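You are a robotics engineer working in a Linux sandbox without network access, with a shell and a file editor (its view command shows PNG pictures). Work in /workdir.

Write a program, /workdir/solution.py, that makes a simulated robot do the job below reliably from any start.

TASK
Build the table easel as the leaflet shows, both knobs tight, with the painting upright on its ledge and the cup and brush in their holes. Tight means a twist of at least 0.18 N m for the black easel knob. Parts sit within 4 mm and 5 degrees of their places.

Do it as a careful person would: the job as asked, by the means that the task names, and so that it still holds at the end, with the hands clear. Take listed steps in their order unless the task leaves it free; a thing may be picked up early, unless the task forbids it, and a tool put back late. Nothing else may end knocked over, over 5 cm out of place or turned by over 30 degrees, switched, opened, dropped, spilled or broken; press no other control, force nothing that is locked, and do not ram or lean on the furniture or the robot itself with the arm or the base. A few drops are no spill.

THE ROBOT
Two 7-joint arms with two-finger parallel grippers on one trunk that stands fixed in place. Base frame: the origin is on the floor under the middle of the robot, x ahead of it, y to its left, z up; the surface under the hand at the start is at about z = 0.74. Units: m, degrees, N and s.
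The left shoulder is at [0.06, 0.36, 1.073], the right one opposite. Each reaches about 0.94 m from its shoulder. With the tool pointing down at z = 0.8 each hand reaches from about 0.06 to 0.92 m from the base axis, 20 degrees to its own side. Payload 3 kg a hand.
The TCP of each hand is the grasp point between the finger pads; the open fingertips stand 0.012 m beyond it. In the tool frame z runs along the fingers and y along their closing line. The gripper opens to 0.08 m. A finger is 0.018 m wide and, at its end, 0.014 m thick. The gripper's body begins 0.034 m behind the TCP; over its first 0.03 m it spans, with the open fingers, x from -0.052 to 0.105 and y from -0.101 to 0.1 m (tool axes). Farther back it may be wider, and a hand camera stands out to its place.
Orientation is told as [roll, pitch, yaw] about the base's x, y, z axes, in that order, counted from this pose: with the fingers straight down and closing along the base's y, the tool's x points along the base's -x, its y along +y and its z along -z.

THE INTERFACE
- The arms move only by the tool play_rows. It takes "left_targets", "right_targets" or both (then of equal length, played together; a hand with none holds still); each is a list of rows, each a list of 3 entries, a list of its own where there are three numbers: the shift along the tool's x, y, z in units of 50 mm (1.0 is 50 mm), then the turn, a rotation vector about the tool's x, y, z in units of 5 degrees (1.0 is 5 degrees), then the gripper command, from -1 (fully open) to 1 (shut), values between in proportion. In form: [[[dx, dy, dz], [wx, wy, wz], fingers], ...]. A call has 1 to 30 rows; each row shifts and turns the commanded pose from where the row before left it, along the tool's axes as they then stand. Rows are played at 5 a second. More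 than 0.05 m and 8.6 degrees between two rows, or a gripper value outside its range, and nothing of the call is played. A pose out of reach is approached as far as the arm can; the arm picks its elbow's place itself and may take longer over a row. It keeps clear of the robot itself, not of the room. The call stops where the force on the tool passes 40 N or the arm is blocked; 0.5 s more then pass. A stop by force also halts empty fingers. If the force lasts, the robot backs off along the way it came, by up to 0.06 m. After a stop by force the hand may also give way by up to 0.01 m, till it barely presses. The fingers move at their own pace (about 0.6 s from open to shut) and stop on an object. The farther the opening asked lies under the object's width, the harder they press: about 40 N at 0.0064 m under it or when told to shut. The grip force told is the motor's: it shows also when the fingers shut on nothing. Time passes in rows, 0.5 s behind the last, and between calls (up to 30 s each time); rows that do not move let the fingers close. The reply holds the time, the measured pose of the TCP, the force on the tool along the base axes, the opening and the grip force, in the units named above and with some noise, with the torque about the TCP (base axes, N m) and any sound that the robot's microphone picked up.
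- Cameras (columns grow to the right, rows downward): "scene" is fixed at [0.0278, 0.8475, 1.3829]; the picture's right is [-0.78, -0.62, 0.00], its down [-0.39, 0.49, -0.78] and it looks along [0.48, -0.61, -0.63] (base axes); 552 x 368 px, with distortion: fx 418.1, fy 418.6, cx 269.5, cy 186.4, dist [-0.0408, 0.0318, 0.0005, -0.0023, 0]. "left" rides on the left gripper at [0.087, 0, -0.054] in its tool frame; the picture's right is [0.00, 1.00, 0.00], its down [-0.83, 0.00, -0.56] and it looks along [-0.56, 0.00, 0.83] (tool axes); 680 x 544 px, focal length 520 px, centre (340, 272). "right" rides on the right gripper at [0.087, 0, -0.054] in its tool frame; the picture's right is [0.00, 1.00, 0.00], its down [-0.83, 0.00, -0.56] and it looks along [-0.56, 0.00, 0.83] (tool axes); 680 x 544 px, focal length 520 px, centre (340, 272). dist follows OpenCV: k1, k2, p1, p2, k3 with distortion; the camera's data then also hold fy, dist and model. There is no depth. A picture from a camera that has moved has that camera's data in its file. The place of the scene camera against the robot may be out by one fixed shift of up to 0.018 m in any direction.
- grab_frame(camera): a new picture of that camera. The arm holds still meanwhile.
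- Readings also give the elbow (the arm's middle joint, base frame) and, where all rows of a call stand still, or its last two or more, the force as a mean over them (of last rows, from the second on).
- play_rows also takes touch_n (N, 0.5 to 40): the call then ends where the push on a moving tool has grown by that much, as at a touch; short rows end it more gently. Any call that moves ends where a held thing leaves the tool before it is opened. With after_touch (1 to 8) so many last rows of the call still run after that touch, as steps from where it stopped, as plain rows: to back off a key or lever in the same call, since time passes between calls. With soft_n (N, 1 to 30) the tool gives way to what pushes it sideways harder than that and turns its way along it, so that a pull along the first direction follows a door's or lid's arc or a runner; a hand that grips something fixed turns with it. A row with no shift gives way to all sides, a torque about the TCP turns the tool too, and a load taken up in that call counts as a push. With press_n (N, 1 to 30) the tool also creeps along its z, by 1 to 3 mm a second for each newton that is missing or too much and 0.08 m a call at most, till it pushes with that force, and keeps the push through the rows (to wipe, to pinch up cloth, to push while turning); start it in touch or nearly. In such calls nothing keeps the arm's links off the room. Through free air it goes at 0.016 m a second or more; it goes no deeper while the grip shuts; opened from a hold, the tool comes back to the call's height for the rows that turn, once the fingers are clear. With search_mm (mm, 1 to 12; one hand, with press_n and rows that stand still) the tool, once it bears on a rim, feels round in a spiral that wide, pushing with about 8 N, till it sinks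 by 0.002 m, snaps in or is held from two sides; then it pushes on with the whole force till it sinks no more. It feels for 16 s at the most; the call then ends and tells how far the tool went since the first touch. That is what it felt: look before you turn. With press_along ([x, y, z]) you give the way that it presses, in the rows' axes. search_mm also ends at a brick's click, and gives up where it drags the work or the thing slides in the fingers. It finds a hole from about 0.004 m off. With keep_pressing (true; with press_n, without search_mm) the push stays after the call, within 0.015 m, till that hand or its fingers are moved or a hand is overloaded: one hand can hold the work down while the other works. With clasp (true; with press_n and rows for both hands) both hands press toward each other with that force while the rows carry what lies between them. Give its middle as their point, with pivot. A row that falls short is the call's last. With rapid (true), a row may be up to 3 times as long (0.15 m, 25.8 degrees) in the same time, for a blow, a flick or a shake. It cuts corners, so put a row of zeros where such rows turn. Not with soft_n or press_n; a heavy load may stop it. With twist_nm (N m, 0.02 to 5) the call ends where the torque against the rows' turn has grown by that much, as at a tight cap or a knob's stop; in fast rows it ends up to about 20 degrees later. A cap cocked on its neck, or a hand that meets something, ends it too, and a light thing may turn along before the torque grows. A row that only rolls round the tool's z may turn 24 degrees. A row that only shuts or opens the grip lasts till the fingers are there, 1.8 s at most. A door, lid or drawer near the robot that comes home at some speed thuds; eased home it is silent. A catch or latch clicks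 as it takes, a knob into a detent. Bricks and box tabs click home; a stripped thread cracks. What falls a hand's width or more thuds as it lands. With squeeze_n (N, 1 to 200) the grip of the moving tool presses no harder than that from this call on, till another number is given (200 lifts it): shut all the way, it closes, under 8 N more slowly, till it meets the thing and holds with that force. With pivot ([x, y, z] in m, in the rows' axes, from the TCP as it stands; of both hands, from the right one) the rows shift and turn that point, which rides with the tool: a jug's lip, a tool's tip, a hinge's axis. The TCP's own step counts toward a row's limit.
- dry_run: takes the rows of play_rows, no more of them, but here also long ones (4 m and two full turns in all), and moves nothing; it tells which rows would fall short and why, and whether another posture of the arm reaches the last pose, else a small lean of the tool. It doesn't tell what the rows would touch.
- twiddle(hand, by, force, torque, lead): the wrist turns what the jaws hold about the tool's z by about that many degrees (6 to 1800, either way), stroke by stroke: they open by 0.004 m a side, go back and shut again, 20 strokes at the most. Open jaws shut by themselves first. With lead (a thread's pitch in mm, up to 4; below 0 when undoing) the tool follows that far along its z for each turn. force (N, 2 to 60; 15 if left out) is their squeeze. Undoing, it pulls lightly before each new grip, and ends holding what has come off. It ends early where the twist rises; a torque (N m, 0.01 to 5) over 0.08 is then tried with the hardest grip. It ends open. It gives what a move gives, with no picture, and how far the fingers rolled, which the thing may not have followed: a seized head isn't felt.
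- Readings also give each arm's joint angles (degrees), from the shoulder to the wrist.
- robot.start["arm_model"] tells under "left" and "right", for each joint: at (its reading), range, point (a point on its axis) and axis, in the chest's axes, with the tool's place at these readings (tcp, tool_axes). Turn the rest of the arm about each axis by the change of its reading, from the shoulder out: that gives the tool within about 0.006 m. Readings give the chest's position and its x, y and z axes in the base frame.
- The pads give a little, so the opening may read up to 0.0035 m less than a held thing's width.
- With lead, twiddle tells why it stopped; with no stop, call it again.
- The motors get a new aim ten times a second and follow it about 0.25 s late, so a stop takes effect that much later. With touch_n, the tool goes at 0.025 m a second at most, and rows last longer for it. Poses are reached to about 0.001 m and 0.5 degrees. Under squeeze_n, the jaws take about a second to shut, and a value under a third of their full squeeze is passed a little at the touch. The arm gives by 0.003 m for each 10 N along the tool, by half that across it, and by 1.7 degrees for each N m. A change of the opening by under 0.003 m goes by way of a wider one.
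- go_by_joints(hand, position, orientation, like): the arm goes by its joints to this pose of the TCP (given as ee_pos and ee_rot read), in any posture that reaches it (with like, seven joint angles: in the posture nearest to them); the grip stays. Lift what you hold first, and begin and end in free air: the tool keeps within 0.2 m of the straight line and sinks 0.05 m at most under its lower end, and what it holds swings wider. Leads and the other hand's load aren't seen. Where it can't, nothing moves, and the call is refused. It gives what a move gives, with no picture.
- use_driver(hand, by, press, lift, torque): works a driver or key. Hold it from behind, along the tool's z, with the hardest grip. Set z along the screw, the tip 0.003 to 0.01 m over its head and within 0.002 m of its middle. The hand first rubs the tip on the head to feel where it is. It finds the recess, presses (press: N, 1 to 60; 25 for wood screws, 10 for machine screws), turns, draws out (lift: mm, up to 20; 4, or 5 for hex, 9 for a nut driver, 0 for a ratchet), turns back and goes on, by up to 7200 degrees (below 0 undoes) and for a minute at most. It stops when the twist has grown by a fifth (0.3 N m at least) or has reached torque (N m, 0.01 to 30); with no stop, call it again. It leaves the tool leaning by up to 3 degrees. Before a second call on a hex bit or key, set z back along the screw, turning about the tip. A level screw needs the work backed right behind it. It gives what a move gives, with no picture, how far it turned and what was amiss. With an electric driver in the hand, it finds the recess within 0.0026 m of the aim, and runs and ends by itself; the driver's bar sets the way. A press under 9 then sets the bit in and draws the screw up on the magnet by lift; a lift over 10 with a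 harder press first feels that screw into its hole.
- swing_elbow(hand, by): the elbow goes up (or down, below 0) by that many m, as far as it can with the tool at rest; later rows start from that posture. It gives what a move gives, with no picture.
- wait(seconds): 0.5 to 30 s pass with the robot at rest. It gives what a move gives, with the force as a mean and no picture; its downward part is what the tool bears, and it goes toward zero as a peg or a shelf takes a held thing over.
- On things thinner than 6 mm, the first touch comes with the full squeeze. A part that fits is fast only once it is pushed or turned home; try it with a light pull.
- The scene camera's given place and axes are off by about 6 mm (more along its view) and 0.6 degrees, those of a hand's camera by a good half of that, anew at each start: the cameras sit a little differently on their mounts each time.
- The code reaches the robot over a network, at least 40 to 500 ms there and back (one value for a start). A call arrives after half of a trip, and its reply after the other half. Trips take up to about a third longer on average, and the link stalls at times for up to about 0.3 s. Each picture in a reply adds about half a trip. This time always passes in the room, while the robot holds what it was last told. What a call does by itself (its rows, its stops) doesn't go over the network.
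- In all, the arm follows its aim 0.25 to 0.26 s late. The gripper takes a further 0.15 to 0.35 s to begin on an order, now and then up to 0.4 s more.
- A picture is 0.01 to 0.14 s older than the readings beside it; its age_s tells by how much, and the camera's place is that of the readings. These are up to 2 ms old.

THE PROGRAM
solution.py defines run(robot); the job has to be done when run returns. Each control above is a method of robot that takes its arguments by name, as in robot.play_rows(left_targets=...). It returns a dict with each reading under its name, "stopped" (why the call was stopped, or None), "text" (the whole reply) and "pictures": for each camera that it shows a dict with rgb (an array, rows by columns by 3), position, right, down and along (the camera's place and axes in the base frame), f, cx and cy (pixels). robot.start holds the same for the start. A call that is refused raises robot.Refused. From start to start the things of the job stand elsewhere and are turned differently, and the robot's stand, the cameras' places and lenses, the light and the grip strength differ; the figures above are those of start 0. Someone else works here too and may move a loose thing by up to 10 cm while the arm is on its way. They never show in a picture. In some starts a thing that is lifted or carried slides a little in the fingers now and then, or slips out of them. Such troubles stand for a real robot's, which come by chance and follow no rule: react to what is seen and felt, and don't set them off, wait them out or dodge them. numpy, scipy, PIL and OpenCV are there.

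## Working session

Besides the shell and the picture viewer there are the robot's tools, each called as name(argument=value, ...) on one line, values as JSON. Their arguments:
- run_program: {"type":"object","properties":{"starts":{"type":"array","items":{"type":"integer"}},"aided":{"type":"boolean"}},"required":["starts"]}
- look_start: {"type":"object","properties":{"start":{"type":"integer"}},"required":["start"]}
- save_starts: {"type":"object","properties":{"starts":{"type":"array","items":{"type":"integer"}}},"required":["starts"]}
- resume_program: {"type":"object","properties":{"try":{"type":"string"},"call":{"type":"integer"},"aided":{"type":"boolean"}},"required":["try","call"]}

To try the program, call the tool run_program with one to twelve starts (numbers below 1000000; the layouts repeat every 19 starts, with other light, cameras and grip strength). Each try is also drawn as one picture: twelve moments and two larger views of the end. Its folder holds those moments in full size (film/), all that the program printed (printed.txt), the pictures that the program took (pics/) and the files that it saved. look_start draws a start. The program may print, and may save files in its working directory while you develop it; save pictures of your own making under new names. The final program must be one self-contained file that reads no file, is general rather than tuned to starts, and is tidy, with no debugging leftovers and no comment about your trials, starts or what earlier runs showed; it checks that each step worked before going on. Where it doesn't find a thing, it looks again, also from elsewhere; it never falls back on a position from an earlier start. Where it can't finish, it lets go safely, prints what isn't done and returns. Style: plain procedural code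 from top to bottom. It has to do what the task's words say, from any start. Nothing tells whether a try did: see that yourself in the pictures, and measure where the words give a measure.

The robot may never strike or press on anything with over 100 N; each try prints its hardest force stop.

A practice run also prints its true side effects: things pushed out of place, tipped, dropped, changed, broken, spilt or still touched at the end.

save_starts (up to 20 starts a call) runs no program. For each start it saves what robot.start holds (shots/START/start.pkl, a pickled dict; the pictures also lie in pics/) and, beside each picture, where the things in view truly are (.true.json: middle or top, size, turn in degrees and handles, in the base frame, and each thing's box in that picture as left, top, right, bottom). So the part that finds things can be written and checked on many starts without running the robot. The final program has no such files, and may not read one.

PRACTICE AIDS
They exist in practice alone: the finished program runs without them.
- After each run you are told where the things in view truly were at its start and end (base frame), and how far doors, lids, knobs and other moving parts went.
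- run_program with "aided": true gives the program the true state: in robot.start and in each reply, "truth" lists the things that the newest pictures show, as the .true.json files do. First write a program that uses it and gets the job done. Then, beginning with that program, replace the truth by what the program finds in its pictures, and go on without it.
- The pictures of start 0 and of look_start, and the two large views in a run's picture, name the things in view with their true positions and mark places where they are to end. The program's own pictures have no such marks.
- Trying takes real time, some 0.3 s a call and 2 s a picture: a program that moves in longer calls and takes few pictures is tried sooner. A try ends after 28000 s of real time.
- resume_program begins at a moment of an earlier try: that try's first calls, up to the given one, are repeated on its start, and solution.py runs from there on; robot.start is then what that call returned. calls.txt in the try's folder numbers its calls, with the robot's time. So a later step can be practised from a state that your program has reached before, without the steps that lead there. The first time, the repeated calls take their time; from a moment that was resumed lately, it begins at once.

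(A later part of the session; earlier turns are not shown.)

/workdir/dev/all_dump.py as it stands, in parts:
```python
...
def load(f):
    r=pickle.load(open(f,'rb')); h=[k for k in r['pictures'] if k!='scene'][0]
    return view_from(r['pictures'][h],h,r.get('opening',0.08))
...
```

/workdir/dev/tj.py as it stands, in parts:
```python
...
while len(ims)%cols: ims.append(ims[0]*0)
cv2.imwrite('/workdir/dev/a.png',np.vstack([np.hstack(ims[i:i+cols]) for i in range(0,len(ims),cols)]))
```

```bash
cd /workdir; cat src/30_fit.py src/32_colour.py
```

```text
# ---------------------------------------------------------------- fitting a model to pictures

LIGHT_STEPS = 15


def given_pose(picture):
    axes = np.column_stack([picture["right"], picture["down"], picture["along"]])
    return frame(picture["position"], Rotation.from_matrix(axes).as_matrix())


def blank_view(hand, pose, width, mate):
    """The view of a hand's camera at a tool pose; mate is the other arm's bodies."""
    picture = state["lens"][hand]
    return {"hand": hand, "given": pose @ state["bracket"][hand], "tool": pose, "f": picture["f"],
            "centre": np.array([picture["cx"], picture["cy"]]) - 0.5, "size": np.shape(picture["rgb"])[1::-1], "opening": width,
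            "screens": [(pose @ finger, FINGER, 1.5 * MM) for finger in finger_poses(width)] + [(*body, 3 * MM) for body in mate]}


def tool_pose(reply, hand):
    angles = Rotation.from_euler("xyz", reply[hand + "_ee_rot"], degrees=True).as_matrix()
    return frame(reply[hand + "_ee_pos"], angles @ DOWN)


def camera_of(view):
    return view["given"] @ state["mount"][view["hand"]]


def project(view, points):
    local = apply(inverse(camera_of(view)), points)
    return local[..., :2] / np.maximum(local[..., 2:], 1e-4) * view["f"] + view["centre"], local


def in_picture(view, pixels, local, border=3):
    return (local[..., 2] > 0.02) & (pixels > border).all(-1) & (pixels + border < view["size"]).all(-1)


def hidden(eye, points, bodies):
    """Which points are hidden from the eye by (pose, pieces, growth) bodies."""
    blocked = np.zeros(len(points), bool)
    for pose, pieces, growth in bodies:
        back = inverse(pose)
        start = apply(back, eye)
        rays = apply(back, points) - start
        length = np.linalg.norm(rays, axis=1)
        for piece in pieces:
            offset = piece["middle"] - start
            near = offset @ offset - (rays @ offset / length) ** 2 < (piece["radius"] + abs(growth)) ** 2
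            near = np.nonzero(near & ~blocked)[0]
            if len(near):
                normals = piece["planes"][:, :3]
                rate = rays[near] @ normals.T
                cross = (growth - normals @ start - piece["planes"][:, 3]) / np.where(rate == 0, 1e-12, rate)
                enter = np.maximum(np.where(rate < 0, cross, 0).max(1), 0)
                blocked[near] = enter < np.minimum(np.where(rate >= 0, cross, 1).min(1), 1)
    return blocked


def visible_edges(view, parts, others):
    """Edge points and tangents (base frame) of (kind, pose) parts that this view shows."""
    eye = camera_of(view)[:3, 3]
    points, tangents, spacing = [], [], []
    for kind, pose in parts:
        model = SHAPES[kind]
        points.append(apply(pose, model["points"]))
        tangents.append(model["tangents"] @ pose[:3, :3].T)
        if len(model["flanks"]):
            local = apply(inverse(pose), eye)
            facing = unit(local * (1, 1, 0))
            axis, radius = model["flanks"][:, :3], model["flanks"][:, 3:]
            sine = np.minimum(radius / max(np.hypot(*local[:2]), 1e-6), 1)
            for side in (-1, 1):
                spoke = sine * facing + side * np.sqrt(1 - sine ** 2) * np.cross(Z, facing)
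                points.append(apply(pose, axis + radius * spoke)[sine[:, 0] < 0.9])
                tangents.append(np.tile(pose[:3, 2], (len(points[-1]), 1)))
    points, tangents = np.vstack(points), np.vstack(tangents)
    keep = in_picture(view, *project(view, points)) & (np.abs((unit(points - eye) * tangents).sum(1)) < 0.985)
    points, tangents = points[keep], tangents[keep]
    bodies = [(pose, SHAPES[kind]["solids"], -0.15 * MM) for kind, pose in list(parts) + list(others)]
    keep = ~hidden(eye, points, bodies + view["screens"])
    return points[keep], tangents[keep]


def edge_courses(view, points, tangents):
    """For edge points: pixel, direction in the picture, pixels moved across the edge per metre, and weight."""
    pixels, local = project(view, points)
    ahead = project(view, points + tangents * 0.5 * MM)[0] - pixels
    across = unit(ahead)[:, ::-1] * (1, -1)
    gain = np.column_stack([across, -(across * local[:, :2]).sum(1) / local[:, 2]]) * (view["f"] / local[:, 2:])
    return pixels, unit(ahead), gain @ camera_of(view)[:3, :3].T, np.minimum(1, np.linalg.norm(ahead, axis=1))


def light_of(rgb):
    """A picture's light, on the scale on which blur spreads an edge evenly to both sides."""
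    return (LIGHT_STEPS * cv2.GaussianBlur((rgb + np.float32(10)) ** 1.5, (0, 0), 0.7)).astype(np.uint16)


def steepness(tones):
    slope = tones[:, 2:] - tones[:, :-2]
    grey = slope.mean(-1, keepdims=True)
    return np.sqrt(grey[..., 0] ** 2 + 3 * ((slope - grey) ** 2).sum(-1))


def edge_profiles(view, pixels, along, reach):
    """The light across each edge point at half-pixel steps."""
    across = along[:, ::-1] * (1, -1)
    steps = np.arange(-2 * reach - 1, 2 * reach + 2) / 2
    light = 0
    for offset in (-1.5, 0, 1.5):
        grid = (pixels[:, None] + steps[:, None] * across[:, None] + offset * along[:, None]).astype(np.float32)
        light = light + cv2.remap(view["light"], grid, None, cv2.INTER_LINEAR, borderMode=cv2.BORDER_REPLICATE) / np.float32(3 * LIGHT_STEPS)
    return light


def edge_peaks(light):
    """Sub-pixel places and strengths of the steps in each profile."""
    slope, contrast = steepness(light), steepness(np.cbrt(light))[:, 1:-1]
    left, middle, right = slope[:, :-2], slope[:, 1:-1], slope[:, 2:]
    is_peak = (middle >= left) & (middle > right) & (contrast > 0.07)
    fine = 0.5 * (left - right) / np.minimum(left - 2 * middle + right, -1e-6)
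    places = (np.arange(middle.shape[1]) - (middle.shape[1] - 1) / 2 + np.clip(fine, -1, 1)) / 2
    return places, np.where(is_peak, contrast ** 2 / (contrast ** 2 + 0.25 ** 2), 0)


def twist_rates(points, gain, pivot):
    local, gain = apply(inverse(pivot), points), gain @ pivot[:3, :3]
    return np.hstack([gain, np.cross(local, gain)])


def best_start(contrast, rates, weight, spread):
    """Searches the whole prior for the move that puts the edge points on the most contrast."""
    rng = np.random.default_rng(0)
    pick = rng.permutation(len(rates))[:350]
    score = (contrast[pick] / (contrast[pick] + 0.4) * weight[pick, None]).astype(np.float32)
    rates, middle = rates[pick], (contrast.shape[1] - 1) / 2
    steps = np.vstack([np.zeros(6), rng.normal(size=(2500, 6)) * spread])
    for blur in (4.0, 2.5, 1.5, 1.0, 0.7):
        soft = cv2.GaussianBlur(score, (0, 0), sigmaX=blur, sigmaY=0.01)
        soft[:, [0, -1]] = 0
        index = np.clip(steps @ rates.T * 2 + middle + 0.5, 0, 2 * middle).astype(int)
        value = soft[np.arange(len(pick)), index].sum(1) / weight[pick].sum() - 0.004 * ((steps / spread) ** 2).sum(1)
        best = steps[np.argsort(-value)[:40]]
        scatter = np.linalg.inv(rates.T @ rates / len(pick) / (0.35 * blur) ** 2 + np.diag(4 / spread ** 2))
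        steps = np.vstack([best, np.repeat(best, 25, 0) + rng.normal(size=(1000, 6)) @ np.linalg.cholesky(scatter).T])
    return best[0]


def spread_of(shift_mm, turn_degrees):
    return np.r_[np.ones(3) * shift_mm * MM, np.radians(np.ones(3) * turn_degrees)]


def fit(parts, views, pivot, spread, others=(), calibrate=False, search=True, play=False):
    """Moves rigidly joined (kind, pose) parts until their edges lie on those in the views.

    spread is how far they may be off, along and about the pivot's axes. With calibrate the cameras' mounts are fitted too.
    With play each view may be a little off by itself, most of all in depth: rounded edges make a thing look small.
    Returns the move (base frame) and the share of edge points that match.
    """
    step, views = np.zeros(6), [dict(view) for view in views]
    hands = [hand for hand in HANDS if calibrate and any(view["hand"] == hand for view in views)]
    middle = np.mean([apply(pose, SHAPES[kind]["middle"]) for kind, pose in parts], axis=0)
    rays = [middle - camera_of(view)[:3, 3] for view in views if play]
    sights, slips = [frame(middle, align(Z, unit(ray))) for ray in rays], np.zeros((len(rays), 6))
    prior = np.concatenate([spread] + [spread_of(4, 0.5)] * len(hands) + [spread_of([0.6, 0.6, 20 * np.linalg.norm(ray)], 0.2) for ray in rays])
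    stages = [None] * search + [8.0, 5.0, 3.0] * calibrate + [4.0] * play + [2.0, 1.2, 0.8]
    for scale in stages:
        move = pivot @ small_move(step) @ inverse(pivot)
        placed = [(kind, move @ pose) for kind, pose in parts]
        reach = 36 if scale is None else int(2.5 * scale + 3)
        light, rates, weight = [], [], []
        for index, view in enumerate(views):
            points, tangents = visible_edges(view, placed, others)
            if len(points):
                pixels, along, gain, share = edge_courses(view, points, tangents)
                mounts = [-twist_rates(points, gain, camera_of(view)) * (hand == view["hand"]) for hand in hands]
                light.append(edge_profiles(view, pixels, along, reach))
                plays = [twist_rates(points, gain, sight) * (k == index) for k, sight in enumerate(sights)]
                rates.append(np.hstack([twist_rates(points, gain, shifted(pivot, pivot[:3, :3] @ step[:3]))] + mounts + plays))
                weight.append(share)
        if sum(map(len, weight)) < 12:
            return np.eye(4), 0.0
        light, rates, weight = np.vstack(light), np.vstack(rates), np.concatenate(weight)
        if scale is None:
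            step = best_start(steepness(np.cbrt(light)), rates[:, :6], weight, spread)
            continue
        places, strength = edge_peaks(light)
        mounts = [np.r_[state["mount"][hand][:3, 3], turn_between(np.eye(4), state["mount"][hand])] for hand in hands]
        so_far, change = np.concatenate([step, *mounts, *slips]), np.zeros(len(prior))
        for _ in range(8):
            miss = places - (rates @ change)[:, None]
            match = strength * np.exp(-0.5 * (miss / scale) ** 2)
            chosen = np.arange(len(miss)), match.argmax(1)
            trust = match[chosen] * weight / max(1.0, 0.5 * scale) ** 2 * min(1.0, 300 / weight.sum()) ** 0.5
            normal = rates.T @ (rates * trust[:, None]) + np.diag(prior ** -2)
            change = np.linalg.solve(normal, rates.T @ (trust * places[chosen]) - so_far / prior ** 2)
        step = np.r_[step[:3] + change[:3], (Rotation.from_rotvec(change[3:6]) * Rotation.from_rotvec(step[3:])).as_rotvec()]
        for hand, extra in zip(hands, change[6:].reshape(-1, 6)):
            state["mount"][hand] = state["mount"][hand] @ small_move(extra)
        for view, sight, slip, extra in zip(views, sights, slips, change[6:].reshape(-1, 6)):
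            view["given"] = sight @ small_move(-extra) @ inverse(sight) @ view["given"]
            slip += extra
    return pivot @ small_move(step) @ inverse(pivot), (weight * (match[chosen] > 0.2)).sum() / weight.sum()



# ---------------------------------------------------------------- colours and maps

# Red over green, blue over green and lightness (logarithms), each counted from the table's colour, and their spreads.
COLOURS = {
    "table": ((0, 0, -0.1), (0.035, 0.035, 0.45)),
    "grey": ((0.11, 0.12, -0.28), (0.045, 0.04, 0.22)),
    "black": ((0.13, 0.10, -0.95), (0.07, 0.06, 0.3)),
    "pale": ((0.33, -0.26, 0.0), (0.09, 0.09, 0.35)),
    "dark": ((0.42, -0.08, -0.62), (0.09, 0.08, 0.3)),
    "red": ((1.05, 0.0, -0.45), (0.25, 0.12, 0.35)),
    "teal": ((-0.6, 0.1, -0.65), (0.3, 0.1, 0.5)),
    "purple": ((0.6, 0.8, -0.6), (0.25, 0.27, 0.35)),
    "white": ((0.12, 0.07, 0.35), (0.05, 0.06, 0.18)),
    "paint": ((0.2, -0.85, -0.15), (0.4, 0.28, 0.35)),
}
CELL = 2 * MM
MAP_CORNER = np.array([0.16, -0.70])
MAP_SIZE = (820, 430)


def colour_shares(view):
    """For each colour, how surely each pixel has it (0 to 255)."""
    if "shares" not in view:
        logs = np.log(cv2.GaussianBlur(view["rgb"].astype(np.float32), (0, 0), 0.8) + 5)
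        tints = np.dstack([logs[..., 0] - logs[..., 1], logs[..., 2] - logs[..., 1], logs.mean(-1)])
        sample = tints[::6, ::6].reshape(-1, 3)
        sample = sample[(sample[:, 2] > 3.9) & (sample[:, 1] - sample[:, 0] > -0.3)]
        greenness = -sample[:, :2].sum(1)
        table = np.median(sample[greenness > np.percentile(greenness, 90)], axis=0)
        for _ in range(4):
            table = np.median(sample[np.linalg.norm(sample[:, :2] - table[:2], axis=1) < 0.06], axis=0)
        tints -= table
        odds = {name: np.exp(-0.5 * (((tints - np.float32(mean)) / np.float32(spread)) ** 2).sum(-1)) for name, (mean, spread) in COLOURS.items()}
        total = sum(odds.values()) + 2e-4
        shares = {name: value / total for name, value in odds.items()}
        dimmer = cv2.morphologyEx(cv2.GaussianBlur(tints[..., 2], (0, 0), 1.5), cv2.MORPH_BLACKHAT, np.ones((61, 61), np.uint8))
        shares["dim"] = (shares["grey"] + shares["black"]) * np.clip(dimmer / 0.45, 0, 1)
        view["shares"] = {name: (255 * share).astype(np.uint8) for name, share in shares.items()}
    return view["shares"]


def open_pixels(view):
    """Which pixels are not covered by the hand's own fingers."""
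    free = np.ones(view["rgb"].shape[:2], np.uint8)
    for pose, pieces, _ in view["screens"][:2]:
        outline = cv2.convexHull(project(view, apply(pose, np.vstack([piece["corners"] for piece in pieces])))[0].astype(np.int32))
        cv2.fillConvexPoly(free, outline, 0)
        cv2.polylines(free, [outline], True, 0, 60)
    return free


def colour_map(views, colours, height):
    """A plan of one level: the share of the views that see one of the colours there (rows: x, columns: y)."""
    total, count = np.zeros((2, *MAP_SIZE[::-1]), np.float32)
    for view in views:
        pixels, local = project(view, np.array([(*MAP_CORNER + CELL * np.array(step), height) for step in ((0, 1), (1, 0), (0, 0))]))
        lens = np.array([[view["f"], 0, view["centre"][0]], [0, view["f"], view["centre"][1]], [0, 0, 1]])
        warp = lens @ (local - np.array([[1], [1], [0]]) * local[2]).T
        ahead = warp[2, 0] * np.arange(MAP_SIZE[0]) + warp[2, 1] * np.arange(MAP_SIZE[1])[:, None] + warp[2, 2] > 0
        flat = lambda layer: cv2.warpPerspective(layer, warp, MAP_SIZE, flags=cv2.INTER_LINEAR | cv2.WARP_INVERSE_MAP) * ahead
        free = open_pixels(view)
        total += flat(sum(colour_shares(view)[name] for name in colours) * free)
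        count += flat(255 * free)
    return total / np.maximum(count, 128)
```

```bash
cd /workdir; cat src/35_room.py; sed -n 1,164p src/10_geometry.py
```

```text
# ---------------------------------------------------------------- keeping clear

def kind_of(name):
    return name.split()[0]


def parts_now(without=()):
    """(kind, pose) of every known thing, also of those in a hand; a missing one counts where it was last seen."""
    held = {name: tool(hand) @ grip for hand, (name, grip) in state["held"].items()}
    return [(kind_of(name), pose) for name, pose in {**state["poses"], **held}.items() if name not in without]


def bodies_of(parts):
    return [(pose, SHAPES[kind]["solids"]) for kind, pose in parts]


def hand_bodies(pose, width):
    return [(pose, PALM)] + [(pose @ finger, FINGER) for finger in finger_poses(width)]


def arm_bodies(hand):
    points = arm_chain(hand, joints(hand)[None])[0][0]
    links = [(frame(points[a], align(Z, unit(points[b] - points[a]))), LINK) for a, b in ((1, 3), (3, 4))]
    return links + hand_bodies(tool(hand), opening(hand))


def spine_now(hand):
    return spine_points(hand, joints(hand)[None])[0][0]


def spine_parked(hand):
    return spine_points(hand, state["home"][hand][None])[0][0]


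def other(hand):
    return HANDS[1 - HANDS.index(hand)]


def distances(bodies, points, limit, table=True):
    """How far each point is from the table and the (pose, pieces) bodies, up to limit."""
    flat = points.reshape(-1, 3)
    columns = np.ascontiguousarray(flat.T)
    nearest = np.minimum(columns[2] - state["table"] * table, limit)
    for pose, pieces in bodies:
        corners = apply(pose, np.vstack([piece["corners"] for piece in pieces]))
        low, high = corners.min(0) - limit, corners.max(0) + limit
        near = np.nonzero(columns[2] < high[2])[0]
        for axis in (1, 0, 2):
            values = columns[axis, near]
            near = near[(values > low[axis]) & (values < high[axis])]
        if len(near):
            local = apply(inverse(pose), flat[near]).T
            for piece in pieces:
                sides = piece["planes"][:, :3] @ local + piece["planes"][:, 3:]
                away = sides.max(0)
                if len(sides) == 6:
                    away = np.minimum(away, 0) + np.sqrt((np.maximum(sides, 0) ** 2).sum(0))
                nearest[near] = np.minimum(nearest[near], away)
    return nearest.reshape(points.shape[:-1])


def carried(poses, points):
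    return points @ poses[:, :3, :3].transpose(0, 2, 1) + poses[:, None, :3, 3]


def finger_points(width):
    return np.vstack([apply(finger, FINGER_SKIN) for finger in finger_poses(width)])


def finger_room(poses, width, bodies, limit=0.012):
    return distances(bodies, carried(poses, finger_points(width)), limit).min(1)


def palm_room(poses, bodies, limit=0.012):
    return distances(bodies, carried(poses, PALM_SKIN), limit + state["margin"]).min(1) - state["margin"]


def link_room(hand, angles, bodies, limit):
    """For rows of joint angles: the forearm's spare room, and the arm's spine."""
    spine, bulge = spine_points(hand, angles)
    return distances(bodies, np.hstack([spine[:, 5:17], bulge]), limit + LINK_RADIUS).min(1) - LINK_RADIUS, spine


def arm_room(hand, poses, bodies, mate, limit=0.012, passing=False):
    """Spare room of the arm's links at each tool pose, from bodies, from the other arm's spine and from the joints' limits.

    Passing means that the poses are a path from where the arm is; less is asked for there than where the hand has to work.
    """
    reserve, slack = (3, 0.02) if passing else (28, 0)
    angles, spare = postures(hand, poses)
    room, spine = link_room(hand, angles, bodies, 0.15 if passing else limit)
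    if passing and room.min() < 0.15 and spare.min() > 0:
        room = link_room(hand, postures(hand, poses, joints(hand))[0], bodies, limit)[0] + 6 * MM
    apart = (np.linalg.norm(spine[:, 5:, None] - mate, axis=-1) - ARM_SPACING).min((1, 2)) + slack
    return np.min([np.minimum(room, limit), 0.014 * (spare / reserve - 1 / 7), apart / 3], axis=0)


def room_along(hand, poses, limit=0.012, loaded=True):
    """Spare room of the whole arm and its load at each pose of a path."""
    poses = np.array(poses)
    load = state["held"].get(hand)
    bodies = bodies_of(parts_now(load[:1] if load else ()))
    mate = arm_bodies(other(hand))
    room = np.min([finger_room(poses, opening(hand), bodies, limit), palm_room(poses, bodies, limit),
                   distances(mate, carried(poses, PALM_SKIN[::3]), limit + 0.02, False).min(1) - 0.02,
                   arm_room(hand, poses, bodies, spine_now(other(hand)), limit, True)], axis=0)
    if load and loaded:
        skin = apply(load[1], SHAPES[kind_of(load[0])]["skin"])
        room = np.minimum(room, distances(bodies + mate, carried(poses, skin), limit).min(1))
    return room
"""Builds the table easel: finds the parts with the hand cameras, then follows the leaflet step by step."""
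import itertools

import cv2
import numpy as np
from scipy.spatial import ConvexHull
from scipy.spatial.transform import Rotation

MM = 0.001
X, Y, Z = np.eye(3)
HANDS = ("left", "right")


# ---------------------------------------------------------------- frames

def turn(axis, degrees):
    return Rotation.from_rotvec(np.asarray(axis, float) * np.radians(degrees)).as_matrix()


def frame(position=(0, 0, 0), rotation=None):
    pose = np.eye(4)
    pose[:3, 3] = position
    if rotation is not None:
        pose[:3, :3] = rotation
    return pose


def frame_mm(x, y, z, rotation=None):
    return frame(np.array([x, y, z]) * MM, rotation)


def inverse(pose):
    return frame(-pose[:3, :3].T @ pose[:3, 3], pose[:3, :3].T)


def apply(pose, points):
    return np.asarray(points) @ pose[:3, :3].T + pose[:3, 3]


def shifted(pose, by):
    return frame(pose[:3, 3] + by, pose[:3, :3])


def unit(vectors):
    return vectors / np.maximum(np.linalg.norm(vectors, axis=-1, keepdims=True), 1e-12)


def turn_between(first, second):
    """Rotation vector (base axes, radians) that takes the first pose's axes to the second's."""
    return Rotation.from_matrix(second[:3, :3] @ first[:3, :3].T).as_rotvec()


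def gap(first, second):
    """Distance (m) and angle (degrees) between two poses."""
    return np.linalg.norm(first[:3, 3] - second[:3, 3]), np.degrees(np.linalg.norm(turn_between(first, second)))


def small_move(step):
    return frame(step[:3], Rotation.from_rotvec(step[3:]).as_matrix())


def align(source, target):
    """The shortest rotation that takes one direction to another."""
    axis = np.cross(source, target)
    return turn(unit(axis), np.degrees(np.arctan2(np.linalg.norm(axis), source @ target)))


def yaw_of(direction):
    return np.degrees(np.arctan2(direction[1], direction[0]))


def wrap(degrees):
    return (degrees + 180) % 360 - 180


# ---------------------------------------------------------------- shapes (given in mm, kept in m)

def solid(corners, edges=None):
    corners = np.asarray(corners, float) * MM
    planes = np.unique(ConvexHull(corners).equations.round(7) + 0.0, axis=0)
    middle = (corners.min(0) + corners.max(0)) / 2
    return {"planes": planes, "corners": corners, "middle": middle,
            "radius": np.linalg.norm(corners - middle, axis=1).max(),
            "edges": [(corners[a], corners[b]) for a, b in edges or []]}


def prism(outline, axis, low, high, sharp=True):
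    """A convex outline in the two other axes, drawn out along one axis."""
    n = len(outline)
    corners = [np.insert(np.array(point, float), axis, level) for level in (low, high) for point in outline]
    edges = [(i + k, (i + 1) % n + k) for i in range(n) for k in (0, n)] + [(i, i + n) for i in range(n)]
    return solid(corners, edges if sharp else None)


def box(x0, x1, y0, y1, z0, z1, sharp=True):
    return prism([(x0, y0), (x1, y0), (x1, y1), (x0, y1)], 2, z0, z1, sharp)


def circle(radius, count):
    angles = np.arange(count) * 2 * np.pi / count
    return radius * np.column_stack([np.cos(angles), np.sin(angles)])


def cylinder(radius, z0, z1, x=0.0):
    return prism(circle(radius, 12) + (x, 0), 2, z0, z1, sharp=False)


def rectangle(x, y, z, width, depth):
    corners = [np.array([x + a * width / 2, y + b * depth / 2, z]) * MM for a, b in ((-1, -1), (1, -1), (1, 1), (-1, 1))]
    return [(corners[i], corners[(i + 1) % 4]) for i in range(4)]


def depth_in(piece, points):
    """Signed distance of points from a convex piece; negative inside."""
    return (points @ piece["planes"][:, :3].T + piece["planes"][:, 3]).max(-1)


def along_line(start, end, spacing):
    count = max(1, int(round(np.linalg.norm(end - start) / spacing)))
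    return start + ((np.arange(count) + 0.5) / count)[:, None] * (end - start)


def skin_of(piece, spacing):
    """Points that cover the surface of a convex piece."""
    corners = piece["corners"]
    points = []
    for a, b, c in corners[ConvexHull(corners).simplices]:
        count = int(max(np.linalg.norm(b - a), np.linalg.norm(c - a), np.linalg.norm(c - b)) / spacing * 2) + 1
        i, j = np.nonzero(np.add.outer(np.arange(count + 1), np.arange(count + 1)) <= count)
        points.append(a + np.outer(i / count, b - a) + np.outer(j / count, c - a))
    points = np.vstack([corners] + points)
    first = np.unique(np.round(points / spacing).astype(int), axis=0, return_index=True)[1]
    return points[np.union1d(first, np.arange(len(corners)))]


def shape(solids, lines=(), rings=(), rods=(), spacing=2.0):
    """A part's model: convex pieces, and points on the edges that a camera can see.

    rings are (centre, axis, radius); rods are (z0, z1, radius0, radius1, x) along the part's z.
    """
    spacing *= MM
    points, tangents = [np.zeros((0, 3))], [np.zeros((0, 3))]
    for start, end in [edge for piece in solids for edge in piece["edges"]]:
        run, tangent = along_line(start, end, spacing), unit(end - start)
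        around = circle(0.2 * MM, 16) @ turn(Z, 7)[:2, :2] @ align(Z, tangent)[:, :2].T if tangent[2] > -0.99 else \
            circle(0.2 * MM, 16) @ turn(Z, 7)[:2, :2] @ np.eye(3)[:2]
        filled = np.min([depth_in(piece, run[:, None] + around) for piece in solids], axis=0) < 0
        run = run[~np.isin(filled.sum(1), (8, 16))]
        points.append(run)
        tangents.append(np.tile(tangent, (len(run), 1)))
    for start, end in lines:
        points.append(along_line(start, end, min(spacing, 2 * MM)))
        tangents.append(np.tile(unit(end - start), (len(points[-1]), 1)))
    for centre, axis, radius in rings:
        spokes = circle(1, max(12, int(2 * np.pi * radius / 1.5))) @ align(Z, axis)[:, :2].T
        points.append((np.array(centre) + radius * spokes) * MM)
        tangents.append(np.cross(axis, spokes))
    flanks = [along_line(np.array([x, 0, z0, r0]) * MM, np.array([x, 0, z1, r1]) * MM, 1.5 * MM) for z0, z1, r0, r1, x in rods]
    corners = np.vstack([piece["corners"] for piece in solids])
    return {"solids": solids, "points": np.vstack(points), "tangents": np.vstack(tangents),
            "flanks": np.vstack([np.zeros((0, 4))] + flanks), "corners": corners,
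            "middle": (corners.min(0) + corners.max(0)) / 2,
            "skin": np.vstack([skin_of(piece, 6 * MM) for piece in solids])}
```

```bash
cd /workdir/dev; cat > tv.py <<'EOF'
import sys,pickle,cv2,numpy as np
# raw views: tv.py cols scale RUN:id ...
cols,scale=int(sys.argv[1]),float(sys.argv[2]); ims=[]
for a in sys.argv[3:]:
    r,n=a.split(':'); im=pickle.load(open('/workdir/runs/%s/v%03d.pkl'%(r,int(n)),'rb'))['rgb'][::-1,::-1,::-1]
    im=cv2.resize(im,None,fx=scale,fy=scale,interpolation=cv2.INTER_AREA); cv2.putText(im,a,(3,16),0,0.5,(0,255,255),1); ims.append(im)
while len(ims)%cols: ims.append(ims[0]*0)
cv2.imwrite('/workdir/dev/a.png',np.vstack([np.hstack(ims[i:i+cols]) for i in range(0,len(ims),cols)]))
EOF
python3 tv.py 3 0.9 048_start38:20 048_start38:79 048_start40:71 048_start46:41 048_start52:33 048_start49:58
```

```text
(no output)
```

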